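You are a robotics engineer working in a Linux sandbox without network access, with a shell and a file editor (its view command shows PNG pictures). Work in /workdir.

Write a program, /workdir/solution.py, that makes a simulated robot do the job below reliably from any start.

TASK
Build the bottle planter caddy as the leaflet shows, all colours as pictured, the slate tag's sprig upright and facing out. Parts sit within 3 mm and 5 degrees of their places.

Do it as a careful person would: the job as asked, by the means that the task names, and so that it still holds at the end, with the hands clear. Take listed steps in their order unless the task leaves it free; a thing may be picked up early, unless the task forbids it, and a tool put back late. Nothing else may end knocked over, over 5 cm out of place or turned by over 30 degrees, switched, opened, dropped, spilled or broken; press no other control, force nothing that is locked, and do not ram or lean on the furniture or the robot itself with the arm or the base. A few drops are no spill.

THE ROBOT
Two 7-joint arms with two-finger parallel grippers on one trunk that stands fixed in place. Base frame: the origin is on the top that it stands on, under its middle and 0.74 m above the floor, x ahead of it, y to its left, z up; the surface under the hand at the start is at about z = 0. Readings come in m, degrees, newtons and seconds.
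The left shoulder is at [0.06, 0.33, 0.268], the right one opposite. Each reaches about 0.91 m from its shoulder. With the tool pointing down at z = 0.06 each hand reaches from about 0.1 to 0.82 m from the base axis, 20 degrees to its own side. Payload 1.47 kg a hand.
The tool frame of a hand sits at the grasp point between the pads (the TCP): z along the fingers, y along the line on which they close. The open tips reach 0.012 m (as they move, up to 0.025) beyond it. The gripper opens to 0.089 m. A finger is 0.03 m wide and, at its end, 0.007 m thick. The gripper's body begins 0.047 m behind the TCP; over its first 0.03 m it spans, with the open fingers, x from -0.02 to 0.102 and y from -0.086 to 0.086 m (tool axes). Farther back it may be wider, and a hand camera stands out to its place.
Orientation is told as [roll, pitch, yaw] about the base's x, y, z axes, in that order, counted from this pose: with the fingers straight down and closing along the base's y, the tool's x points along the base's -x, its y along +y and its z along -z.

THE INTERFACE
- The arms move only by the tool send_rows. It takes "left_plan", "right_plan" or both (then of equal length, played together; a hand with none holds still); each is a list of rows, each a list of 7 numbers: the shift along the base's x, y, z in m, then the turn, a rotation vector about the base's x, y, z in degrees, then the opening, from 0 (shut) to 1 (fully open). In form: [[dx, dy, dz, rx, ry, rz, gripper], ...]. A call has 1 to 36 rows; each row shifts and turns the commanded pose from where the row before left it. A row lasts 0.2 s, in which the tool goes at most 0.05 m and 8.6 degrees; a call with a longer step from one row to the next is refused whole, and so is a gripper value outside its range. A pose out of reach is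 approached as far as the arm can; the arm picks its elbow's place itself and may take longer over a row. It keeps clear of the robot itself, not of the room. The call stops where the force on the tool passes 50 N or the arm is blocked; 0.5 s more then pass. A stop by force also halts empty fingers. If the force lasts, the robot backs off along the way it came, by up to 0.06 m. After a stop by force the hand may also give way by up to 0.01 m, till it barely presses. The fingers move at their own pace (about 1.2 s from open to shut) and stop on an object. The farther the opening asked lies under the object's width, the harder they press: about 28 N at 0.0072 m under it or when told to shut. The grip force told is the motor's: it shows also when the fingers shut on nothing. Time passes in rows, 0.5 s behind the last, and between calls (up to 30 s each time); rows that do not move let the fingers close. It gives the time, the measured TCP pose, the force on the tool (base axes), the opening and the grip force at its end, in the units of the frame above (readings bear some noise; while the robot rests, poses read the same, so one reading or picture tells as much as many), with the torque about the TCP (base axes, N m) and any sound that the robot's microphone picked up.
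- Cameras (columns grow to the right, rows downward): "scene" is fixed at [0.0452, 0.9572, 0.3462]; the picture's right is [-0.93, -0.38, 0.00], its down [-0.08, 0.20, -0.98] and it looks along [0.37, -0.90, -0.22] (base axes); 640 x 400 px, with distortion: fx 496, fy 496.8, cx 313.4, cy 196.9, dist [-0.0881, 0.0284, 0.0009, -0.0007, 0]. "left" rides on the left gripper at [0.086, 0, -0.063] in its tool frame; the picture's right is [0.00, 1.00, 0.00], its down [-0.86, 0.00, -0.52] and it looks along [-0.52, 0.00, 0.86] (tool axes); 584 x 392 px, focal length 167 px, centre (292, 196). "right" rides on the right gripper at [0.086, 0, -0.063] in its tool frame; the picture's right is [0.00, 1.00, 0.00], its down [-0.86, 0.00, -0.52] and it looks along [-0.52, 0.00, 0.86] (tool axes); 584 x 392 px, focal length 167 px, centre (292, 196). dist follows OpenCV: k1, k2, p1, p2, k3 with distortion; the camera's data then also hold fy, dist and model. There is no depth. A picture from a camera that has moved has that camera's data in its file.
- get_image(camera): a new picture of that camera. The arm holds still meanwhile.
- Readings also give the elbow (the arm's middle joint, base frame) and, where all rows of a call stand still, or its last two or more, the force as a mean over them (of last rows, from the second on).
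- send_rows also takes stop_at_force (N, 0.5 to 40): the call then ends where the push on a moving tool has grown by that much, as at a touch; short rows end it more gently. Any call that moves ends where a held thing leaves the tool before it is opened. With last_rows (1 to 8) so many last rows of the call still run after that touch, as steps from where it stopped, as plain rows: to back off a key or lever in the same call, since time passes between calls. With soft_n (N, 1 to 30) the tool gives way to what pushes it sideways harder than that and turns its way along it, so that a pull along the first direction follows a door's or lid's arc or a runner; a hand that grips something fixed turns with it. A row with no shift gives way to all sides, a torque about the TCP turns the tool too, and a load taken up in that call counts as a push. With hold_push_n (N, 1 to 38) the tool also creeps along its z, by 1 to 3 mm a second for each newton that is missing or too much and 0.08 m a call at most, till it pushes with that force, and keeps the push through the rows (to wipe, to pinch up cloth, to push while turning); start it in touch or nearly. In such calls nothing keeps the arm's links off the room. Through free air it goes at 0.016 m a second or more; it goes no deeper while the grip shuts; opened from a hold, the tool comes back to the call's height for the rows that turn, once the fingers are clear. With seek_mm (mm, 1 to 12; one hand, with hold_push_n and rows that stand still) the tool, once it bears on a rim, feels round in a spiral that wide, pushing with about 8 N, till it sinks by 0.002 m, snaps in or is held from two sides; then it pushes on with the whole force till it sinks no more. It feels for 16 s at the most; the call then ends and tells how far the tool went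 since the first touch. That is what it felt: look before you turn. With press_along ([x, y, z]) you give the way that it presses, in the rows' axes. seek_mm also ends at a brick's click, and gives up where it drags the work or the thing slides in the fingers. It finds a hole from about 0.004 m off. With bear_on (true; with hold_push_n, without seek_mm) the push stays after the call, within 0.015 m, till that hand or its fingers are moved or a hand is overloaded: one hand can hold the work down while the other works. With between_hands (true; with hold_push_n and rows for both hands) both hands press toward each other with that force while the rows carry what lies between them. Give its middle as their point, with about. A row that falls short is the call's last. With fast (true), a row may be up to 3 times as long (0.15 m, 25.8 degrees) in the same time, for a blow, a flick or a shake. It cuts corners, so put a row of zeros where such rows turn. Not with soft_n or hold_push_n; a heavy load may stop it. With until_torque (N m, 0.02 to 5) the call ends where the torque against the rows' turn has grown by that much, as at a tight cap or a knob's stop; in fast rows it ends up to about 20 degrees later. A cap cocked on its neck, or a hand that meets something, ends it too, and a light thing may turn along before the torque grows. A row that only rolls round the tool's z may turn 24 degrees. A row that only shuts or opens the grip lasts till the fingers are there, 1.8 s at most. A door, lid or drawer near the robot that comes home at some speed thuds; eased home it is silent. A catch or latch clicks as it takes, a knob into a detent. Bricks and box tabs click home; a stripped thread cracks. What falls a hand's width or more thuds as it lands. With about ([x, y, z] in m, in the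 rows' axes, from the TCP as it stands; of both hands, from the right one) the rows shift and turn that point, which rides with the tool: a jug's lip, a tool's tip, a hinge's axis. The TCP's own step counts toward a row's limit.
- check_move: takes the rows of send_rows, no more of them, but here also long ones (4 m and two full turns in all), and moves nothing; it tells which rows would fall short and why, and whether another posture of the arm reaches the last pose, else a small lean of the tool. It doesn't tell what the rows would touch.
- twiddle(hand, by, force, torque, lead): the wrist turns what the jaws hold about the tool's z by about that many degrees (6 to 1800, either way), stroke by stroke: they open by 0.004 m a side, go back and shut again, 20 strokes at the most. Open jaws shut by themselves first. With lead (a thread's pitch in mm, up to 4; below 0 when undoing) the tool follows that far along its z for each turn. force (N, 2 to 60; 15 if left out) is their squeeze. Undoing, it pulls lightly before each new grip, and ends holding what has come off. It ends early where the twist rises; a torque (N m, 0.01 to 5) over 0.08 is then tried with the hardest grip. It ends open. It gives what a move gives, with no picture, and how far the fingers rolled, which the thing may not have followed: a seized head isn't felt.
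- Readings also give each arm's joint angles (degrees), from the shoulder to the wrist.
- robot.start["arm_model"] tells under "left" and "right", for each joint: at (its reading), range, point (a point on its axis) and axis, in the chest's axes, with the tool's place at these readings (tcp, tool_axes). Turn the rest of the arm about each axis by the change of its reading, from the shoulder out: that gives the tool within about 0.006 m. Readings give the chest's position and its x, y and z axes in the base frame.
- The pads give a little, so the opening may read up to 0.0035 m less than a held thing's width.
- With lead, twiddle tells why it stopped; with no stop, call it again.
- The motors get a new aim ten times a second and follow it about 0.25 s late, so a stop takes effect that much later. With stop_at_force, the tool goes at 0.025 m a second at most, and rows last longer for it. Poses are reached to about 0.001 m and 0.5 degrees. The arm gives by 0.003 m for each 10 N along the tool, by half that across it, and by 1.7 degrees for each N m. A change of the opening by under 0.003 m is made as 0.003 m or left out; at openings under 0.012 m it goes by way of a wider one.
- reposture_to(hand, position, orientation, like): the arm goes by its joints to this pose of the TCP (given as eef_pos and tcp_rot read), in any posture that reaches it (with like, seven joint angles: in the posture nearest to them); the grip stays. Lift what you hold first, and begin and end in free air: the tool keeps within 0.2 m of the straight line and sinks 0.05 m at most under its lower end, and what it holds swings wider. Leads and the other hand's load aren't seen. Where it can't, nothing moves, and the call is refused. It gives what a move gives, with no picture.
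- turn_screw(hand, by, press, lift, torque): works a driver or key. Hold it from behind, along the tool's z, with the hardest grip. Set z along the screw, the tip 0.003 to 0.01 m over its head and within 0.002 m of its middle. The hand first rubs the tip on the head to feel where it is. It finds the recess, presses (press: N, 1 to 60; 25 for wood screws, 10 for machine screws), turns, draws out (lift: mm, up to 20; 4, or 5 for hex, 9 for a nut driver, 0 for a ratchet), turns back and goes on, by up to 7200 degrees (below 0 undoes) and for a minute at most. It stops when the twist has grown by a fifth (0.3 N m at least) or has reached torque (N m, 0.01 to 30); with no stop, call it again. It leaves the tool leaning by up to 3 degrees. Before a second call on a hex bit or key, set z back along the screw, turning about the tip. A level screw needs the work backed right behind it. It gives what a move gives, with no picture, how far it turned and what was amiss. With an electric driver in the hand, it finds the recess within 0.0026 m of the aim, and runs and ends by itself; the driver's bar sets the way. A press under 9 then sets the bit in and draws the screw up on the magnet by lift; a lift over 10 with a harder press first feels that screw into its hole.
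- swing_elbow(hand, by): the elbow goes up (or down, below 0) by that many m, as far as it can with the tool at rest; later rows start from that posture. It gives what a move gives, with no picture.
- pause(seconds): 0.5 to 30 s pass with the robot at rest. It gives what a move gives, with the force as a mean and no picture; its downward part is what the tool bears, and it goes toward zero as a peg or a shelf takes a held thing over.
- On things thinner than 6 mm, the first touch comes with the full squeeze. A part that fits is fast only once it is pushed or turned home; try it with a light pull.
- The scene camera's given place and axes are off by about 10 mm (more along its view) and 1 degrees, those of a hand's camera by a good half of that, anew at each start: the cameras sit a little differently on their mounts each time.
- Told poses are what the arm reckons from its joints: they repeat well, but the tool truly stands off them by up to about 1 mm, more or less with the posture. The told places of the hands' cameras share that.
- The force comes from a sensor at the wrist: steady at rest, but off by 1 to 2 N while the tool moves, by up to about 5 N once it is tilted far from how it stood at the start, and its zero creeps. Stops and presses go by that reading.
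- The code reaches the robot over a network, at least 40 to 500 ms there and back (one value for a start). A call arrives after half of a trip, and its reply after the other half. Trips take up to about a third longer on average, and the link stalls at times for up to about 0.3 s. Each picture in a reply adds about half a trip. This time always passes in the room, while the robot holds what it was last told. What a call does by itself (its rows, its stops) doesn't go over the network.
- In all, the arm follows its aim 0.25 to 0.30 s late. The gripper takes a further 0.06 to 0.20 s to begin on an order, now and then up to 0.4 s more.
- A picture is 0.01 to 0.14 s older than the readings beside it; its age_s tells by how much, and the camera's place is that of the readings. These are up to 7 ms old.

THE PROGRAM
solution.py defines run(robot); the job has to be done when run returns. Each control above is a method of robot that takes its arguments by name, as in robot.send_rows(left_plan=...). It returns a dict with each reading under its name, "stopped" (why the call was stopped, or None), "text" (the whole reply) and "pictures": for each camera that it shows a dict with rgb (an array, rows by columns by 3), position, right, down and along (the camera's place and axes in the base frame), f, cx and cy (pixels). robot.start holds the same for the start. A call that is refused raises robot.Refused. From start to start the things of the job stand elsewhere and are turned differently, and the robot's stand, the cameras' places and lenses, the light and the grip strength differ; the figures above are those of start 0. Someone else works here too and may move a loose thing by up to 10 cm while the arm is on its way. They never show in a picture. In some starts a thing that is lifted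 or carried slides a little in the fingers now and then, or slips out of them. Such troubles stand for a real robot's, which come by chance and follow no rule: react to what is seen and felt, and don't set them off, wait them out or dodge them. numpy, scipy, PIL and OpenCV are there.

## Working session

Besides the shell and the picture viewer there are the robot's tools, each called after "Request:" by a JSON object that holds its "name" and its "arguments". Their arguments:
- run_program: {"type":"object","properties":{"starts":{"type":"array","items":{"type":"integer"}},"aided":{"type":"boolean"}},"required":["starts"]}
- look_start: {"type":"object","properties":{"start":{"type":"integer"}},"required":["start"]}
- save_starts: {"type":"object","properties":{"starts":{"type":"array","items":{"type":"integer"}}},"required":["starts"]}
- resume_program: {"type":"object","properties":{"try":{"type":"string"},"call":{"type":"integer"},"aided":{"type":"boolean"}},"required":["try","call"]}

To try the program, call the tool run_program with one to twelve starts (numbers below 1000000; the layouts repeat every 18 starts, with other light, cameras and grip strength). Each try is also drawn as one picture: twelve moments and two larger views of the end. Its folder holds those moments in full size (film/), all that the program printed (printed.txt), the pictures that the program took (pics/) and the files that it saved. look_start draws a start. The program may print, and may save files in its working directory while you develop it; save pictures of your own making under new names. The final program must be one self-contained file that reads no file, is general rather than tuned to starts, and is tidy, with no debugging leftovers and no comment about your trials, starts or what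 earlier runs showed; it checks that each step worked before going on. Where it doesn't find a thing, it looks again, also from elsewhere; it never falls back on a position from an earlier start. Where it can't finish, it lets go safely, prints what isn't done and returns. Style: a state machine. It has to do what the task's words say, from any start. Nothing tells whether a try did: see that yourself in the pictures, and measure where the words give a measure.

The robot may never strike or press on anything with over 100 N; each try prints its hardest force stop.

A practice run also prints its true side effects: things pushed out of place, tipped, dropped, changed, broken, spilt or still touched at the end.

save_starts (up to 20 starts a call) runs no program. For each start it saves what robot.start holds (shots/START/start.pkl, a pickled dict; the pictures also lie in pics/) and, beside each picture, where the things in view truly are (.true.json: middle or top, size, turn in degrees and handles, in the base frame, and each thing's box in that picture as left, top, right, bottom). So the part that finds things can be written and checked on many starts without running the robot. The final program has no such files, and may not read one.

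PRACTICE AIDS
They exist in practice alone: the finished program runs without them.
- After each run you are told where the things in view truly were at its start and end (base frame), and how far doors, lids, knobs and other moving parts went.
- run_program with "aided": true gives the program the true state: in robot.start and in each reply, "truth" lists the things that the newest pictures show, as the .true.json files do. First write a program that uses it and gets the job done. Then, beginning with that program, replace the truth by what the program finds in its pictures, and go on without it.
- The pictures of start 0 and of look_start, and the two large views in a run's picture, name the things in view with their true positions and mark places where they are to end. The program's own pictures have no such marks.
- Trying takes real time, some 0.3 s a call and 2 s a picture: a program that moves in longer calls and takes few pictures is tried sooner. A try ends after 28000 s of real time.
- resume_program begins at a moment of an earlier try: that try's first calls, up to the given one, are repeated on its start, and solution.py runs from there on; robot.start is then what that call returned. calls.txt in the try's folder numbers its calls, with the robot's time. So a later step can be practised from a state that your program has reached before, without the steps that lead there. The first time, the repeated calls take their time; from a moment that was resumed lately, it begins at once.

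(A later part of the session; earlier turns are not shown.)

```bash
cd /workdir; ls; ls dev; wc -l dev/p*.py
```

```text
dev
e1.py
e2.py
e3.py
e4.py
explib.py
geo.py
kin.py
lay.py
m1.py
m2.py
m3.py
pics
runs
shots
showlog.py
solution.py
start0
tmp
tools_mont.py
ba.py
build.py
colstat.py
colstat2.py
colstat3.py
crops.py
debug.py
drops.py
edit1.py
exp.py
final.py
gen.py
lay2.py
lib.py
maps.py
mkcal.py
p1_geometry.py
p2_kit.py
p3_vision.py
p4_scene.py
p5_arm.py
p6_plan.py
p7_job.py
pecks.py
rl.py
rp.py
showlog.py
showsurvey.py
sl.sh
survey_exp.py
t1.py
t10.py
t11.py
t12.py
t13.py
t14.py
t15.py
t16.py
t17.py
t18.py
t19.py
t2.py
t20.py
t21.py
t22.py
t23.py
t24.py
t25.py
t26.py
t27.py
t28.py
t29.py
t3.py
t30.py
t31.py
t4.py
t5.py
t6.py
t7.py
t8.py
t9.py
timeline.py
x1.py
x2.py
x3.py
xdrop.py
xskip.py
  209 dev/p1_geometry.py
  159 dev/p2_kit.py
  581 dev/p3_vision.py
   58 dev/p4_scene.py
  174 dev/p5_arm.py
  154 dev/p6_plan.py
  486 dev/p7_job.py
    9 dev/pecks.py
 1830 total
```

```bash
cd /workdir/dev; mkdir -p ../tmp/dev_bak3 && cp *.py *.sh ../tmp/dev_bak3/; cat p7_job.py
```

```text
# -------------------------------------------------------------------------------- the job

SURVEY_HEIGHT = 0.35
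SURVEY_ARCS = {'left': ((0.27, -60, 100, 7), (0.52, 90, -50, 11)), 'right': ((0.27, -40, 70, 6), (0.52, 60, -15, 7))}
FOUR_SIDES = (45, 135, 225, 315)
FOLDED, PARKED = 0.29, 0.47
SLIDES = np.arange(0, 22, 3) * MM
PECKS = np.array([(0, 0), (1, 0), (-1, 0), (0, 1), (0, -1), (1, 1), (-1, -1), (1, -1), (-1, 1),
                  (2, 0), (-2, 0), (0, 2), (0, -2)]) * 1.1 * MM
MOST_TRIES = 20


class Job:
    """The state machine.  Each state is a method that returns the next state, or None at the end."""

    def __init__(self, robot):
        self.robot = robot
        self.arms = [Arm(robot, 'left'), Arm(robot, 'right')]
        self.parts = leaflet_parts()
        self.base = self.part = self.parts[0]
        self.scene = Scene(self.parts, [arm.shoulder[:2] for arm in self.arms])
        self.transfer = None
        self.gripped = None     # the pose of the part in the tool frame when it was taken
        self.held = None        # and its pose there now
        self.setbacks = 0       # the troubles since it was taken

    def run(self):
        state = self.survey
        while state:
            try:
                state = state()
            except (Trouble, self.robot.Refused) as trouble:
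                print(f'{self.part.name}: {trouble}')
                self.part.tries += 1
                state = None if state == self.finish else self.recover if self.part.tries < MOST_TRIES else self.finish
        missing = [part.name for part in self.parts if not part.seated]
        print(f'Not done: {", ".join(missing)}.' if missing else 'The caddy is built.')

    # States

    def survey(self):
        """Looks over the whole bench, calibrates the cameras, and finds the parts and the obstacles.

        The tag stands in the tightest spot, so its surroundings are looked at from all sides.
        """
        for arm in self.arms:
            arm.move([lifted(arm.pose, max(SURVEY_HEIGHT - arm.pose[2, 3], MM))])
        self.park(self.arms[1])
        views = self.look_over_bench()
        for arm in self.arms:
            own = [view for view in views if view.camera is arm.camera]
            balance_colour(arm.camera, own)
            calibrate_on_features(arm.camera, own)
        locate([self.base], views, Area(*BENCH), self.scene.known())
        if self.base.pose is None:
            self.base.tries += 6
            raise Trouble('not found')
        self.calibrate_on_base(best_views(views, self.base.middle(), 16))
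        locate(self.parts[1:], views, Area(*BENCH), self.scene.known())
        for part in self.scene.known(self.scene.trunk):
            if part.kind is TAG:
                part.pose = part.pose @ turn('z', 180 * (part.pose[0, 1] < 0))
                views += self.look_round(self.nearest_arm(part.middle()), part.middle(), 0.33, range(30, 360, 60))
            part.origin = part.pose if part.pose[2, 2] > 0.99 else None
        self.scene.map_the_rest(views)
        return self.lay_base

    def lay_base(self):
        """Looks at the base from near by, and has it moved if it lies where the job can't be done."""
        for arm in self.arms[:]:
            if np.linalg.norm(self.base.middle() - arm.shoulder) < 0.7:
                self.calibrate_on_base(self.look_round(arm, self.base.middle(), 0.14, FOUR_SIDES))
        self.base.waypoint = better_place_for_base(self.scene, self.arms, self.parts)
        self.base.seated = self.base.waypoint is None
        return self.choose

    def choose(self):
        """Takes the next of the leaflet's steps."""
        self.part = next((part for part in self.parts if not part.seated), self.part)
        if self.part.seated or self.part.tries >= MOST_TRIES:
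            return self.finish
        return self.search if self.base.pose is None or self.part.pose is None else self.plan

    def search(self):
        """Looks for the base or the part round where it was, or else over the whole bench, and then from near by."""
        part = self.base if self.base.pose is None else self.part
        others = [other for other in self.scene.known(*self.load) if not (other.seated and part is self.base)]
        views = []
        if part.last_seen is not None:
            centre = apply(part.last_seen, part.shape.middle[None])[0]
            views = self.look_round(self.nearest_arm(centre), centre, 0.3, range(30, 360, 60), aside=0.05)
            relocate(part, views, Area(centre[:2] - 0.4, centre[:2] + 0.4), others)
            if part.pose is None and part is not self.base and confirmed(part, self.goal(), views):
                part.pose = self.goal()
        if part.pose is None and not self.load:
            views += self.look_over_bench()
            relocate(part, views, Area(*BENCH), others)
        if part.pose is None:
            self.part.tries += 5
            raise Trouble(f'the {part.name} is not to be found')
        if part is self.base:
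            self.move_work(part.last_seen, part.pose)
            return self.carry if self.load else self.lay_base if self.part is self.base else self.choose
        return self.inspect

    def inspect(self):
        """Looks at the part from near by and from all sides, to tell how it lies."""
        part, centre = self.part, self.part.middle()
        views = self.look_round(self.nearest_arm(centre), centre, 0.13, range(30, 360, 60), aside=0.04)
        if np.linalg.norm((self.goal() - part.pose)[:2, 3]) < 0.07 and confirmed(part, self.goal(), views):
            part.pose, part.seated = self.goal(), not (part.askew and part.kind.funnel)
            return self.choose
        reach, part.last_seen = part.shape.size + 0.06, part.pose
        relocate(part, views, Area(centre[:2] - reach, centre[:2] + reach), self.scene.known(part))
        if part.pose is None:
            raise Trouble('it is not where it seemed to be')
        if part.kind is TAG:
            part.pose = turn_to_sprig(part.pose, max(views, key=lambda view: abs(unit(view.eye - centre) @ part.pose[:3, 1])))
        return self.choose

    def plan(self):
        """Chooses an arm and a grip with which the robot can fetch the part and set it down."""
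        part = self.part
        for attempt in range(24):
            if attempt % 6 == 0 and part is not self.base:
                part.waypoint = None
                part.waypoint = halfway_place(self.scene, self.arms, part, self.goal())
            options = transfers(self.scene, self.arms, part, part.pose, self.goal())
            if not options:
                break
            self.transfer = options[0]
            self.use(self.transfer.arm)
            if all(self.arm.can_follow(legs) for legs in self.rehearsals()):
                return self.approach
        if part is self.base:
            part.seated = True
            return self.choose
        part.tries += 2
        part.lose()
        raise Trouble('no grip serves to fetch it and set it down')

    def approach(self):
        """Hovers over the part and makes sure that it is still where it was."""
        part, arm = self.part, self.arm
        part.tries += 1
        arm.opening = FULL_OPENING
        self.travel(self.hover(self.pick_pose()))
        view = arm.look()
        merit, frame = measure(part, part.pose, [view], self.scene.known(part), 2 if part.askew else 4, part.askew)
        print('  seen', part.name, round(merit, 2), round(part.merit, 2), np.round(difference(part.pose, frame)[:3] * 1000, 1))
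        if merit < 0.35 * part.merit:
            part.lose()
            raise Trouble('it is not where it was')
        expected, part.pose = part.pose, turn_to_sprig(frame, view) if part.kind is TAG else frame
        return self.choose if misfit(part, part.pose, expected) > 8 * MM else self.grip

    def grip(self):
        """Lowers the open fingers round the part, feeling for anything in the way, and shuts them."""
        part, arm, grip = self.part, self.arm, self.transfer.grip
        pick = self.pick_pose()
        lead = shift(*0.03 * unit(UP - pick[2, 1] * pick[:3, 1])) @ pick
        arm.opening = grip.opening
        arm.move([lifted(lead, max(arm.pose[2, 3] - lead[2, 3] - 0.01, 0))], 5 * MM)
        if arm.send([lead, pick], 4 * MM, stop_at_force=5) and arm.pose[2, 3] > pick[2, 3] + 3 * MM:
            arm.refused.append(pick)
            raise Trouble('the fingers met something on their way down')
        arm.settle(pick, tolerance=0.7 * MM)
        arm.open_to(grip.width - 12 * MM)
        if not self.holding():
            raise Trouble(f'the fingers shut to {arm.width:.3f} m')
        self.setbacks = 0
        held = inverse(arm.pose) @ part.pose @ self.transfer.taken
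        if part is self.base:
            self.held = held
            return self.slide_base
        held[1, 3] -= apply(held, grip.middle[None])[0, 1]
        frame = fit(part.shape, arm.pose @ held, [arm.look()], (2, 0.4, 2, 0.3, 1.5, 0.3), 4 * MM, about=arm.pose)[0]
        self.held = self.gripped = inverse(arm.pose) @ frame
        self.rise()
        return self.carry

    def slide_base(self):
        """Slides the base over the bench, held by the wood between two of its pockets."""
        arm, base = self.arm, self.base
        arm.send([base.waypoint @ inverse(self.held)], 2 * MM)
        base.pose, base.seated = arm.pose @ self.held, True
        self.let_go()
        self.calibrate_on_base(self.look_round(arm, base.middle(), 0.14, (90, 180, 270)))
        return self.choose

    def carry(self):
        """Brings the part over its place, and looks at how it lies in the fingers and where the base is."""
        part, arm = self.part, self.arm
        for _ in range(8):
            costs = self.placing_costs(self.goal())
            if np.isinf(costs.min()):
                break
            self.transfer.placed = part.kind.twins[costs.argmin()]
            over = self.hover(self.place_pose(), part.kind.depth)
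            if arm.can_follow(self.way_to(over) + [[over, self.place_pose()]]):
                self.travel(over)
                if not self.sight() and part.waypoint is None:
                    aside = self.base.pose[:3, 1] * np.sign((arm.shoulder - over[:3, 3]) @ self.base.pose[:3, 1])
                    self.travel(shift(*0.06 * aside + 0.02 * UP) @ over)
                    self.sight()
                    self.travel(over)
                return self.seat
        raise Trouble('no way to set it down as it is held')

    def seat(self):
        """Lowers the part into its place by touch.  Where it lands on the rim, tries again a little to one side."""
        part, arm, depth = self.part, self.arm, self.part.kind.depth
        arm.settle(lifted(self.place_pose(), self.height()), self.held, tolerance=1.5 * MM)
        if arm.send([lifted(self.place_pose(), depth + 6 * MM)], 4 * MM, stop_at_force=4):
            arm.move([lifted(arm.pose, 6 * MM)], 3 * MM)
        for along, across in PECKS:
            self.sight()
            closing = arm.pose[:3, 1]
            place = shift(*along * np.cross(closing, UP) + across * closing) @ self.place_pose()
            arm.settle(lifted(place, self.height()), self.held)
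            arm.send([lifted(place, -3 * MM)], MM, stop_at_force=3)
            self.check_hold()
            if self.height() < depth - 3 * MM and part.waypoint is None:
                arm.press(4)
            self.check_hold()
            self.measure_load(arm.look())
            print('  seated?', round(misfit(part, part.pose, self.goal()) * 1000, 1), round(self.height() * 1000, 1))
            if misfit(part, part.pose, self.goal()) < depth / 2:
                return self.release
            arm.move([lifted(arm.pose, max(depth - self.height(), 0) + 5 * MM)], 3 * MM)
        raise Trouble('it does not go in')

    def release(self):
        """Lets go and draws back."""
        part, next_state = self.part, self.verify if self.part.waypoint is None else self.inspect
        part.pose, part.waypoint, part.askew = self.goal() @ self.transfer.placed, None, False
        self.let_go()
        return next_state

    def verify(self):
        """Checks that the part sits in its place."""
        self.part.seated = confirmed(self.part, self.part.pose, [self.arm.look()])
        return self.choose if self.part.seated else self.inspect

    def recover(self):
        """Draws the hand back after any trouble.  With the part still in hand it tries again, then puts it aside."""
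        if self.load and self.part is not self.base and self.holding() and self.setbacks < 5:
            self.setbacks += 1
            self.rise()
            if self.setbacks > 2:
                self.part.waypoint = min(vacant_places(self.scene, self.part), default=None,
                                         key=lambda place: self.placing_costs(place).min() + 4 * (1 - place[2, 2]))
            return self.search if self.base.pose is None else self.carry
        if self.load:
            self.put_down()
        self.let_go()
        return self.choose if self.base.merit else self.survey

    def finish(self):
        """Leaves the hands empty and clear of the work."""
        if self.load:
            self.put_down()
            self.let_go()
        self.park(self.arm)

    # Helpers

    @property
    def arm(self):
        """The arm at work.  The other one is parked."""
        return self.arms[0]

    @property
    def load(self):
        return () if self.held is None else (self.part,)

    def use(self, arm):
        if arm is not self.arm:
            self.park(self.arm)
            self.arms.reverse()
            arm.swing_to((FOLDED, *arm.station[1:]))

    def nearest_arm(self, point):
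        return self.arm if self.load else min(self.arms, key=lambda arm: np.linalg.norm(point - arm.shoulder) + 0.1 * (arm is not self.arm))

    def park(self, arm):
        """Swings the folded arm to its own side, then stretches it so that its elbow leaves the middle free."""
        station = np.array([FOLDED, 85 * arm.side, 0.38, 180, 0, 0])
        legs = self.route(arm, station, hand_skin(arm.opening))
        if legs is not None:
            arm.follow(legs)
            arm.swing_to((PARKED, *station[1:]))

    def skin(self):
        """Points on the hand and its load, in the tool frame."""
        if self.held is None:
            return hand_skin(FULL_OPENING)
        return np.vstack([hand_skin(self.transfer.grip.opening), apply(self.held, self.part.shape.skin)])

    def route(self, arm, station, skin):
        """The first clear way to a station that the robot says it can follow, or else the first clear one."""
        first = None
        for legs in routes(self.scene, arm, arm.station, station, skin, *self.load):
            if not legs or arm.shortfall(legs) is None:
                return legs
            first = first or legs
        return first

    def way_to(self, tool):
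        legs = self.route(self.arm, self.arm.stations(tool[None])[0], self.skin())
        if legs is None:
            self.arm.refused.append(tool)
            raise Trouble('no clear way')
        return legs

    def travel(self, tool):
        self.arm.follow(self.way_to(tool), 40 * MM if self.held is None else 30 * MM)
        self.check_hold()

    def hover(self, tool, least=0.0):
        """The pose over this one at which the hand and its load are above all that stands near."""
        points = apply(tool, self.skin())
        start = max(least + 15 * MM, self.scene.ceiling() + 15 * MM - points[:, 2].min())
        for height in start + np.arange(0, 0.25, 5 * MM):
            if self.scene.gap(points + height * UP, *self.load).min() > 12 * MM and (
                    self.held is not None or points[:, 2].min() + height > self.part.top() + 25 * MM):
                break
        return self.arm.within_reach(lifted(tool, height)[None])[0]

    def rise(self):
        """Lifts the load clear of its place.  One that leans in a slot is first drawn out along its own axis."""
        axis = (self.arm.pose @ self.held)[:3, 2]
        drawn = shift(*BASE_TOP * (axis - axis[2] * UP) * (axis[2] > 0.8)) @ self.arm.pose
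        over = self.hover(drawn, self.part.kind.depth)
        self.arm.move([lifted(drawn, BASE_TOP * max(axis[2], 0.8)), over], 10 * MM)
        self.check_hold()

    def put_down(self):
        """Lowers whatever the hand still holds till it touches, and gives the part up as lost."""
        if self.holding():
            self.arm.send([lifted(self.arm.pose, -self.arm.pose[2, 3])], 4 * MM, stop_at_force=4)
        self.part.pose, self.part.askew = self.arm.pose @ self.held, self.part is not self.base
        self.part.lose()

    def let_go(self):
        """Opens the fingers a little and lifts them above the part."""
        arm = self.arm
        if self.transfer and arm.opening < self.transfer.grip.width:
            arm.open_to(self.transfer.grip.width + RELEASE_PLAY)
        self.held = None
        points = apply(arm.pose, hand_skin(arm.opening))
        top = max(TALLEST_LOOSE, self.part.top() if self.part.pose is not None else 0)
        arm.send(arm.within_reach(lifted(arm.pose, max(top + 0.03 - points[:, 2].min(), 0.01))[None]), 10 * MM)
        arm.opening = FULL_OPENING

    def holding(self):
        return max(self.transfer.grip.width - 6 * MM, 0.7 * MM) < self.arm.width < self.transfer.grip.width + 4 * MM

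    def check_hold(self):
        if self.held is not None:
            self.part.pose = self.arm.pose @ self.held
            if not self.holding():
                raise Trouble('it has left the fingers')

    def goal(self):
        """Where the present part is to go."""
        if self.part.waypoint is not None:
            return self.part.waypoint
        if self.part.kind is HANDLE:
            left, right = (apply(part.pose, BOARD_SHOULDER * UP[None])[0] for part in self.parts if part.kind is BOARD)
            return shift(*(left + right) / 2) @ turn('z', np.degrees(np.arctan2(*(right - left)[1::-1])))
        return self.base.pose @ self.part.seat

    def pick_pose(self):
        return self.part.pose @ self.transfer.taken @ self.transfer.grip.tool

    def place_pose(self):
        return self.goal() @ self.transfer.placed @ inverse(self.held)

    def placing_costs(self, goal):
        """How awkward it is to set the load down at a goal, for each of its twins."""
        tools = goal @ self.part.kind.twins @ inverse(self.held)
        return (pose_costs(self.scene, self.arm, tools, self.transfer.grip.width + RELEASE_PLAY, self.part)
                + np.abs(self.arm.stations(tools)[:, 3] - self.arm.station[3]) / 500)

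    def height(self):
        """How far the load is above its place."""
        return self.arm.pose[2, 3] - self.place_pose()[2, 3]

    def rehearsals(self):
        """Rough ways from where the hand is to where it will take the part, and to where it will leave it."""
        for tool in (self.pick_pose(), self.goal() @ self.transfer.placed @ self.transfer.grip.tool):
            end = self.arm.stations(tool[None])[0]
            end[2] = max(self.arm.station[2], end[2] + 0.09)
            across = self.arm.sweep(self.arm.station, end)
            yield [across, [across[-1], tool]]

    def look_from(self, tools):
        """A list with a picture from the first of these poses that is clear; empty if none is."""
        points = apply(tools, self.skin())
        clear = ((self.scene.gap(points, *self.load).min(1) > TRAVEL_GAP) & (points[..., 2].min(1) > self.scene.ceiling() + 15 * MM)
                 & (self.arm.dislike(tools) < 9))
        if not clear.any():
            return []
        self.travel(tools[clear.argmax()])
        view = self.arm.look()
        view.load = [copy.copy(part) for part in self.load]
        return [view]

    def look_over_bench(self):
        """Pictures from two arcs for each arm.  Those taken so far tell how far ahead there is room."""
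        views = []
        for arm in self.arms[:]:
            self.use(arm)
            for radius, first, last, count in SURVEY_ARCS[arm.name]:
                way, farthest = 1 if last > first else -1, back_edge(views) - 0.1 if views else np.inf
                for i, azimuth in enumerate(np.linspace(first, last, count)):
                    spin = 180 - 90 * way + (-30, 0, 30, 0)[i % 4]
                    tools = arm.poses([(radius, azimuth, SURVEY_HEIGHT, spin, -10 * way * (i % 2), 8 - 8 * (i % 3))])
                    tools[:, 0, 3] = np.minimum(tools[:, 0, 3], farthest)
                    views += self.look_from(tools)
        return views

    def look_round(self, arm, point, height, spins, aside=0.0):
        """Pictures from above a point, with the camera on different sides of it and the hand that far aside."""
        self.use(arm)
        radius, azimuth = arm.stations(shift(*point)[None] @ TOOL_DOWN)[0, :2]
        views = []
        for spin in spins if arm.station[3] < 180 else spins[::-1]:
            stations = [(max(radius, 0.24 + aside), azimuth, z, spin, 0, 0) for z in np.arange(height, 0.46, 0.02)]
            views += self.look_from(arm.within_reach(arm.poses(stations) @ shift(aside, 0, 0)))
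        return views

    def calibrate_on_base(self, views):
        cameras = [arm.camera for arm in self.arms if any(view.camera is arm.camera for view in views)]
        self.base.pose = fit(BASE.shape, self.base.pose, views, (10, 10, 0.2, 0.05, 0.05, 5),
                             blockers=self.scene.known(self.base), cameras=cameras)[0]

    def move_work(self, before, after):
        """Notes a new pose of the base, and of what stands in it."""
        for part in self.scene.known(self.base):
            if part.seated:
                part.pose = after @ inverse(before) @ part.pose
        self.base.pose, self.base.seated = after, True

    def measure_load(self, view):
        """Measures how far the part has slid down between the fingers.  In a funnel that does not matter."""
        part, tool = self.part, self.arm.pose
        if not part.kind.funnel:
            spread = (1.5, 0.4, 2, 0.3, 4 if part.kind is HANDLE else 1.5, 0.3)
            starts = [lifted(tool @ self.gripped, -slide) for slide in SLIDES] + [tool @ self.held]
            frames, supports = zip(*[fit(part.shape, start, [view], spread, 3 * MM, about=tool) for start in starts])
            best = np.argmax(np.nan_to_num(supports) - 4 * np.array([np.linalg.norm((frame - starts[-1])[:3, 3]) for frame in frames]))
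            print('  held', part.name, np.int32(np.nan_to_num(supports) * 100), best, np.round(difference(self.gripped, inverse(tool) @ frames[best]) * ([1000] * 3 + [57.3] * 3), 1))
            self.held = inverse(tool) @ frames[best]
        part.pose = tool @ self.held

    def measure_work(self, view):
        """Measures the base and the boards in it.  Tells whether the picture shows enough of them."""
        view.load = [copy.copy(part) for part in self.load]
        frame, support = fit(BASE.shape, self.base.pose, [view], (3, 3, 0.3, 0.05, 0.05, 1), 4 * MM, self.scene.known(self.base, *self.load))
        print('  base', round(support, 2), np.round(difference(self.base.pose, frame) * ([1000] * 3 + [57.3] * 3), 1))
        if np.isnan(support):
            return False
        if support < 0.35:
            self.base.lose()
            raise Trouble('the base has moved')
        self.move_work(self.base.pose, frame)
        for board in self.parts:
            if board.kind is BOARD and board.seated and self.part.kind is HANDLE:
                frame, support = fit(board.shape, board.pose, [view], (0.3, 0.3, 0.3, 0.5, 0.5, 0.5), 3 * MM, about=board.pose)
                print('  board', round(support, 2), np.round((apply(frame, BOARD_SHOULDER * UP[None]) - apply(board.pose, BOARD_SHOULDER * UP[None]))[0] * 1000, 1))
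                board.pose = frame if support > 0.4 else board.pose
        return True

    def sight(self):
        """Measures the load and the work in one picture.  Tells whether the work shows in it."""
        view = self.arm.look()
        self.measure_load(view)
        return self.part.waypoint is None and self.measure_work(view)


def run(robot):
    Job(robot).run()
```

```bash
cd /workdir/dev; cat p1_geometry.py p2_kit.py
```

```text
"""Builds the bottle planter caddy with two arms, guided by the hand cameras.

The job is a state machine (class Job).  It surveys the table, then takes the leaflet's steps
in order; each part is planned for, looked at, gripped, carried, seated and checked.
Lengths are in metres and angles in degrees.  A pose is a 4 x 4 matrix in the robot's base frame.
"""
import copy
import functools
import itertools
import re

import cv2
import numpy as np
from scipy import ndimage
from scipy.optimize import least_squares
from scipy.spatial.transform import Rotation, Slerp

MM = 0.001
UP = np.array([0.0, 0.0, 1.0])


# ---------------------------------------------------------------------------------- poses

def pose(rotation=np.eye(3), place=(0, 0, 0)):
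    result = np.eye(4)
    result[:3, :3], result[:3, 3] = rotation, place
    return result


def stack(rotations, places):
    result = np.tile(np.eye(4), (len(places), 1, 1))
    result[:, :3, :3], result[:, :3, 3] = rotations.as_matrix(), places
    return result


def shift(x, y, z):
    return pose(place=(x, y, z))


def lifted(frame, height):
    return shift(0, 0, height) @ frame


def turn(axes, degrees):
    return pose(Rotation.from_euler(axes, degrees, degrees=True).as_matrix())


def nudge(step):
    """The pose for a shift and a rotation vector (radians)."""
    return pose(Rotation.from_rotvec(step[3:]).as_matrix(), step[:3])


def difference(start, end):
    """The shift and the rotation vector (radians) from one pose to another, in base axes."""
    return np.r_[end[:3, 3] - start[:3, 3], Rotation.from_matrix(end[:3, :3] @ start[:3, :3].T).as_rotvec()]


def apply(frame, points):
    return points @ np.swapaxes(frame[..., :3, :3], -1, -2) + frame[..., None, :3, 3]


def unit(vectors):
    return vectors / np.maximum(np.linalg.norm(vectors, axis=-1, keepdims=True), 1e-12)


def angle_between(a, b):
    return np.degrees(np.arccos(np.clip(np.sum(unit(a) * unit(b), -1), -1, 1)))


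inverse = np.linalg.inv
TOOL_DOWN = turn('y', 180)


# --------------------------------------------------------------------------------- solids

def line(start, end, pitch=4 * MM):
    """Samples of a straight edge: rows of a point and its tangent."""
    start, end = np.asarray(start, float), np.asarray(end, float)
    count = int(np.clip(np.linalg.norm(end - start) / pitch, 2, 30))
    along = (np.arange(count)[:, None] + 1) / (count + 1)
    return np.c_[start + along * (end - start), np.tile(unit(end - start), (count, 1))]


def circle(x, y, z, radius, count=36):
    angle = np.arange(count) * 2 * np.pi / count
    cos, sin = np.cos(angle), np.sin(angle)
    return np.c_[x + radius * cos, y + radius * sin, z + 0 * cos, -sin, cos, 0 * cos]


def rectangle(x, y, z, length, width):
    corners = [(x + i * length / 2, y + j * width / 2, z) for i, j in ((1, 1), (-1, 1), (-1, -1), (1, -1))]
    return np.vstack([line(corners[i - 1], corners[i]) for i in range(4)])


class Box:
    """A block between two corners, given in millimetres."""

    def __init__(self, corner, opposite):
        self.low, self.high = np.sort([corner, opposite], axis=0) * MM
        self.corners = np.array(list(itertools.product(*zip(self.low, self.high))))

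    def distance(self, points):
        beyond = np.maximum(self.low - points, points - self.high)
        return np.linalg.norm(np.maximum(beyond, 0), axis=-1) + np.minimum(beyond.max(-1), 0)

    def skin(self, pitch):
        steps = [np.linspace(a, b, int((b - a) / pitch) + 2) for a, b in zip(self.low, self.high)]
        points = np.array(list(itertools.product(*steps)))
        return points[self.distance(points) > -1e-6]

    def edges(self):
        return np.vstack([line(a, b) for a, b in itertools.combinations(self.corners, 2) if np.sum(a != b) == 1])

    def limbs(self, eye):
        return np.zeros((0, 6))


class Cone:
    """A cylinder or truncated cone round the z axis, given in millimetres."""

    def __init__(self, bottom, bottom_radius, top, top_radius):
        self.z, self.radius = np.array([bottom, top]) * MM, np.array([bottom_radius, top_radius]) * MM
        self.slope = (top_radius - bottom_radius) / (top - bottom)
        self.corners = np.vstack([circle(0, 0, z, r, 24)[:, :3] for z, r in zip(self.z, self.radius)])

    def radius_at(self, z):
        return self.radius[0] + self.slope * (z - self.z[0])

    def distance(self, points):
        z = points[..., 2]
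        side = (np.hypot(points[..., 0], points[..., 1]) - self.radius_at(z)) / np.hypot(1, self.slope)
        end = np.maximum(self.z[0] - z, z - self.z[1])
        return np.where(np.minimum(side, end) > 0, np.hypot(side, end), np.maximum(side, end))

    def skin(self, pitch):
        levels = np.linspace(*self.z, int(np.ptp(self.z) / pitch) + 2)
        return np.vstack([circle(0, 0, z, self.radius_at(z), 12)[:, :3] for z in levels])

    def limbs(self, eye):
        """The two lines along which the side turns away from the eye."""
        ratio = self.radius_at(eye[2]) / max(np.hypot(eye[0], eye[1]), 1e-6)
        if abs(ratio) > 0.9:
            return np.zeros((0, 6))
        angles = np.arctan2(eye[1], eye[0]) + np.array([-1, 1]) * np.arccos(ratio)
        return np.vstack([line(*[(r * np.cos(a), r * np.sin(a), z) for z, r in zip(self.z, self.radius)])
                          for a in angles])


class Shape:
    """A rigid body: convex solids, and the sharp edges that a camera can see on it."""

    def __init__(self, solids, edges=(np.zeros((0, 6)),), pitch=12 * MM):
        self.solids, self.edges = solids, np.vstack(edges)
        self.corners = np.vstack([solid.corners for solid in solids])
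        self.skin = np.vstack([solid.skin(pitch) for solid in solids])
        self.middle = (self.corners.min(0) + self.corners.max(0)) / 2
        self.extent = np.ptp(self.corners, axis=0)
        self.size = np.linalg.norm(self.corners - self.middle, axis=1).max()

    def distance(self, points):
        return np.min([solid.distance(points) for solid in self.solids], axis=0)

    def surface(self, count):
        """Evenly spread points on the surface, and the outward normals there."""
        points = np.vstack([solid.skin(4 * MM) for solid in self.solids])
        points = points[self.distance(points) > -MM]
        chosen, distances = [0], np.inf
        while len(chosen) < count:
            distances = np.minimum(distances, np.linalg.norm(points - points[chosen[-1]], axis=1))
            chosen.append(distances.argmax())
        steps = 1.5 * MM * np.eye(3)
        return points[chosen], unit(self.distance(points[chosen, None] + steps) - self.distance(points[chosen, None] - steps))

    def outline(self, eye):
        """The edge samples that the body itself does not hide from the eye."""
        samples = np.vstack([self.edges] + [solid.limbs(eye) for solid in self.solids])
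        steps = np.array([2, 4, 7, 11, 16, 22, 30, 40, 52])[:, None, None] * MM
        depth = self.distance(samples[:, :3] + steps * unit(eye - samples[:, :3])).min(0)
        return samples[depth > -0.2 * MM]


# ---------------------------------------------------------------------------- the gripper

FULL_OPENING = 89 * MM
FINGER_HALF_WIDTH = 15 * MM
HAND_BODY = [Box((-24, -53, -47), (30, 53, -77)), Box((-37, -53, -77), (37, 53, -150)),
             Box((75, -16, -62), (113, 16, -99)), Box((37, -16, -95), (100, 16, -135)),
             Box((-42, -42, -150), (42, 42, -230))]
BODY_SKIN = np.vstack([solid.skin(pitch * MM) for solid, pitch in zip(HAND_BODY, (12, 16, 12, 16, 25))])


def tip_reach(width):
    """How far the fingertips stand beyond the TCP at this opening."""
    return np.interp(width, np.array([0, 30, 54, 66, 78, 89]) * MM, np.array([25, 24.5, 22, 20, 16.5, 12]) * MM)


def fingers(width):
    """The solids of both fingers with their links, in the tool frame."""
    pad, tip = width / 2 / MM, tip_reach(width) / MM
    pieces = ((15, 0, 8, 0, 12), (15, 0, 12, 12, 40), (16, 0, 20, 40, 50), (16, 0, 29, 50, 62), (9, 8, 46, 56, 90))
    return [Box((-half, side * (pad + inner), tip - low), (half, side * (pad + outer), tip - high))
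            for side in (1, -1) for half, inner, outer, low, high in pieces]


@functools.lru_cache(maxsize=None)
def hand_skin(width):
    return np.vstack([BODY_SKIN] + [solid.skin(9 * MM) for solid in fingers(width)])


# -------------------------------------------------------------------------------- the kit
# Each part has its origin in the middle of its foot, with z up as it stands in the caddy.

BASE_TOP, BASE_FLOOR = 34 * MM, 14 * MM
POCKETS = [(x * MM, 8 * MM) for x in (-70, 0, 70)]
MORTISES = [(x * MM, 0.0) for x in (-122, 122)]
TAG_SLOT = (0.0, -39 * MM)
RACK_FLOOR = 12 * MM
NECK_ABOVE_CUP, PLANT_ABOVE_NECK = 17.5 * MM, 48.5 * MM
POT_HEIGHT, BOARD_SHOULDER = 36 * MM, 185 * MM

# A colour: a path in the plane of log(red / green) and log(blue / green), the path's half width,
# and the range of log brightness against the table.
COLOURS = {
    'green glass': ([(-0.6, -0.46), (-1.6, -1.38)], 0.18, (-2.6, 0.6)),
    'amber glass': ([(0.75, -0.55), (0.97, -0.98), (1.35, -0.45), (0.9, -0.42)], 0.17, (-2.0, 1.0)),
    'blue glass': ([(-0.2, 0.62), (-0.5, 1.3), (-0.17, 1.0), (-0.15, 1.65)], 0.18, (-2.4, 1.0)),
    'green plant': ([(-0.3, -0.5), (-0.6, -1.15)], 0.17, (-5.0, -1.6)),
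    'purple plant': ([(0.45, 0.4), (0.9, 0.9)], 0.2, (-5.0, -1.6)),
    'yellow plant': ([(0.33, -0.75), (0.4, -1.35)], 0.16, (-4.2, -0.9)),
    'pot': ([(0.1, -0.1), (0.23, -0.35)], 0.09, (-3.8, -1.6)),
    'light wood': ([(0.23, -0.1), (0.35, -0.38)], 0.09, (-1.3, 0.7)),
    'wood': ([(0.26, -0.17), (0.72, -0.78)], 0.1, (-2.9, 0.5)),
    'walnut': ([(0.1, 0.23), (0.33, -0.04), (0.5, -0.2)], 0.075, (-2.6, -0.1)),
    'slate': ([(-0.04, 0.24), (0.1, -0.1)], 0.12, (-4.5, -1.1)),
}


class Hold:
    """Where the pads may take a part: their middle and the part's width there (mm), the tool's yaw
    and roll, the angles by which it may lean about the line on which the pads close, and a cost."""

    def __init__(self, middle, width, yaw=0, roll=0, leans=range(-50, 51, 10), cost=0.0):
        self.frame = shift(*np.multiply(middle, MM)) @ turn('xz', (roll, yaw))
        self.width, self.leans, self.cost = width * MM, leans, cost


class Kind:
    """What the parts of one kind share.

    rests: the poses in which it usually lies (a tilt and a level), before any turn about the vertical.
    perches: the tilts at which it may be put down on the table, to be taken anew.
    twins: the turns that leave the part looking the same.
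    depth: how far it sinks into its seat.
    funnel: whether that seat is a cone in which it has to centre itself.
    """

    def __init__(self, name, shape, rests, perches, twins, holds, depth=BASE_TOP - BASE_FLOOR, funnel=False):
        self.name, self.shape, self.twins, self.holds = name, shape, np.array(twins), holds
        self.depth, self.funnel = depth, funnel
        self.rests = [self.resting(tilt, level) for tilt, level in rests]
        self.perches = [self.resting(tilt, 0) for tilt in perches]
        self.round = len(twins) > 4

    def resting(self, tilt, level):
        """The pose at which the tilted part stands on a level, with its middle over the origin."""
        frame = turn('xy', tilt) @ shift(*-self.shape.middle)
        return lifted(frame, level - apply(frame, self.shape.corners)[:, 2].min())


def block_shape(boxes, marks=()):
    return Shape(boxes, [box.edges() for box in boxes] + list(marks))


def rim(height):
    return [circle(0, 0, height * MM, 27 * MM), circle(0, 0, height * MM, 24 * MM)]


NO_TURN = [np.eye(4)]
HALF_TURN = [np.eye(4), turn('z', 180)]
ANY_TURN = [turn('z', angle) for angle in range(0, 360, 10)]
STANDING, IN_RACK = ((0, 0), 0), ((0, 0), RACK_FLOOR)
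STEEP = [*range(60, 181, 15), *range(-165, -59, 15)]

BASE = Kind('base',
            Shape([Box((-140, -52, 0), (140, 52, 34))],
                  [rectangle(0, 0, BASE_TOP, 280 * MM, 104 * MM), rectangle(*TAG_SLOT, BASE_TOP, 61.2 * MM, 5.8 * MM)]
                  + [circle(*at, BASE_TOP, 27.75 * MM) for at in POCKETS]
                  + [rectangle(*at, BASE_TOP, 12.6 * MM, 44.6 * MM) for at in MORTISES]),
            [STANDING], [], NO_TURN,
            [Hold((x, 8, 29), 23, yaw, leans=[0]) for x in (-35, 35) for yaw in (-90, 90)])
CUP = Kind('cup',
           Shape([Cone(0, 27, 70, 27)], rim(70) + [circle(0, 0, 0, 27 * MM)]),
           [STANDING, ((0, 90), 0)], [(0, 0), (0, 90)], ANY_TURN,
           [Hold((0, 0, 52), 54), Hold((0, 0, 30), 54, leans=STEEP, cost=2), Hold((0, 0, 35), 70, roll=90, leans=[0], cost=4)])
NECK = Kind('neck',
            Shape([Cone(0, 11, 30, 11), Cone(30, 11, 55, 27), Cone(55, 27, 80, 27)], rim(80) + [circle(0, 0, 0, 11 * MM, 12)]),
            [STANDING, IN_RACK, ((0, 73.8), 0)], [(0, 0), (0, 73.8)], ANY_TURN,
            [Hold((0, 0, 68), 54), Hold((0, 0, 66), 54, leans=STEEP, cost=2), Hold((0, 0, 12), 22, leans=STEEP, cost=3),
             Hold((0, 0, 40), 80, roll=90, leans=[0], cost=5)],
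            depth=70 * MM - NECK_ABOVE_CUP, funnel=True)
PLANT = Kind('succulent',
             Shape([Cone(0, 19, 36, 20.5), Cone(36, 23, 48, 23), Cone(48, 23, 60, 12)],
                   [circle(0, 0, 0, 19 * MM), circle(0, 0, 46 * MM, 23 * MM)]),
             [STANDING, ((0, 80), 0)], [(0, 0), (0, 80)], ANY_TURN,
             [Hold((0, 0, 48), 50), Hold((0, 0, 16), 40, leans=STEEP, cost=2), Hold((0, 0, 31), 62, roll=90, leans=[0], cost=5)],
             depth=80 * MM - PLANT_ABOVE_NECK, funnel=True)
TAG = Kind('tag',
           block_shape([Box((-30, -2.5, 0), (30, 2.5, 50))]),
           [IN_RACK, STANDING, ((90, 0), 0)], [(0, 0), (0, 90), (0, -90)], NO_TURN,
           [Hold((0, y, 43), 60, 90, leans=range(-35, 1, 5), cost=-y / 20) for y in (0, -4, -8)]
           + [Hold((0, -16.2 * side, 41), 60, 90 * side, leans=[-45, -40], cost=3) for side in (1, -1)]
           + [Hold((0, 0, 42), 5, yaw, leans=[-20, 0, 20], cost=1) for yaw in (0, 180)]
           + [Hold((0, 0, 25), 5, yaw, leans=[-135, -45, 45, 135], cost=3) for yaw in (0, 180)])
BOARD = Kind('end board',
             block_shape([Box((-6, -22, 0), (6, 22, 185)), Box((-6, -8, 185), (6, 8, 205))]),
             [IN_RACK, ((0, 90), 0)], [(0, 90)], HALF_TURN,
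             [Hold((0, 0, 160), 12, 90), Hold((0, 0, 165), 44, cost=0.5)]
             + [Hold((-14, 0, z), 44, leans=range(-55, -34, 5), cost=cost) for z, cost in ((160, 2), (120, 3))]
             + [Hold((-6.5, 0, z), 44, yaw, leans=[-90 * side], cost=3) for z in (50, 100, 150) for yaw, side in ((0, 1), (180, -1))])
HANDLE = Kind('handle',
              block_shape([Box((-140, -16, 0), (140, 16, 14))], [rectangle(*at, 14 * MM, 12.8 * MM, 16.8 * MM) for at in MORTISES]),
              [IN_RACK, STANDING], [(0, 0), (55, 0), (-55, 0)], HALF_TURN,
              [Hold((x, 0, 14), 32, leans=[0], cost=abs(x + 35) / 30) for x in (-20, -35, -50, -90)]
              + [Hold((x, 0, 9), 34, roll=roll, leans=[0], cost=2) for x in (-20, -35, -50) for roll in (-12, 12)]
              + [Hold((x, -10 * side, 7), 14, roll=90 * side, leans=[0], cost=3) for x in (0, -50) for side in (1, -1)])
TRUNK = Kind('trunk', Shape([Cone(0, 46, 90, 46), Box((-110, -32, 85), (72, 32, 108)), Box((-70, -20, 108), (15, 20, 400))]),
             [], [], NO_TURN, [])


class Part:
    """One part of the kit, with its seat in the base's frame."""

    def __init__(self, name, kind, colour, seat=None):
        self.name, self.kind, self.colour, self.seat = name, kind, colour, seat
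        self.shape = kind.shape
        self.pose = None        # where it is, if that is known
        self.last_seen = None   # where it was when it was lost
        self.origin = None      # where it stood at first
        self.waypoint = None    # where it is to go before it goes to its seat
        self.merit = 0.0        # how well the pictures showed it at first
        self.askew = False      # whether it has fallen, and may lean on something
        self.tries, self.seated = 0, False

    def middle(self):
        return apply(self.pose, self.shape.middle[None])[0]

    def top(self):
        return apply(self.pose, self.shape.corners)[:, 2].max()

    def lose(self):
        self.last_seen, self.pose, self.waypoint, self.seated = self.pose, None, None, False


def leaflet_parts():
    """The parts in the leaflet's order.  Colours run from left to right as seen from the tag."""
    glasses, plants = ('green', 'amber', 'blue'), ('green', 'purple', 'yellow')
    neck_level = BASE_FLOOR + NECK_ABOVE_CUP
    rows = ((CUP, glasses, 'glass', BASE_FLOOR), (NECK, glasses, 'glass', neck_level),
            (PLANT, plants, 'plant', neck_level + PLANT_ABOVE_NECK))
    parts = [Part('base', BASE, 'light wood')]
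    for kind, hues, stuff, level in rows:
        parts += [Part(f'{hue} {kind.name}', kind, f'{hue} {stuff}', shift(*at, level)) for hue, at in zip(hues, POCKETS)]
    parts.append(Part('slate tag', TAG, 'slate', shift(*TAG_SLOT, BASE_FLOOR)))
    parts += [Part(f'{side} end board', BOARD, 'wood', shift(*at, BASE_FLOOR)) for side, at in zip(('left', 'right'), MORTISES)]
    parts.append(Part('handle', HANDLE, 'walnut', shift(0, 0, BASE_FLOOR + BOARD_SHOULDER)))
    return parts
```

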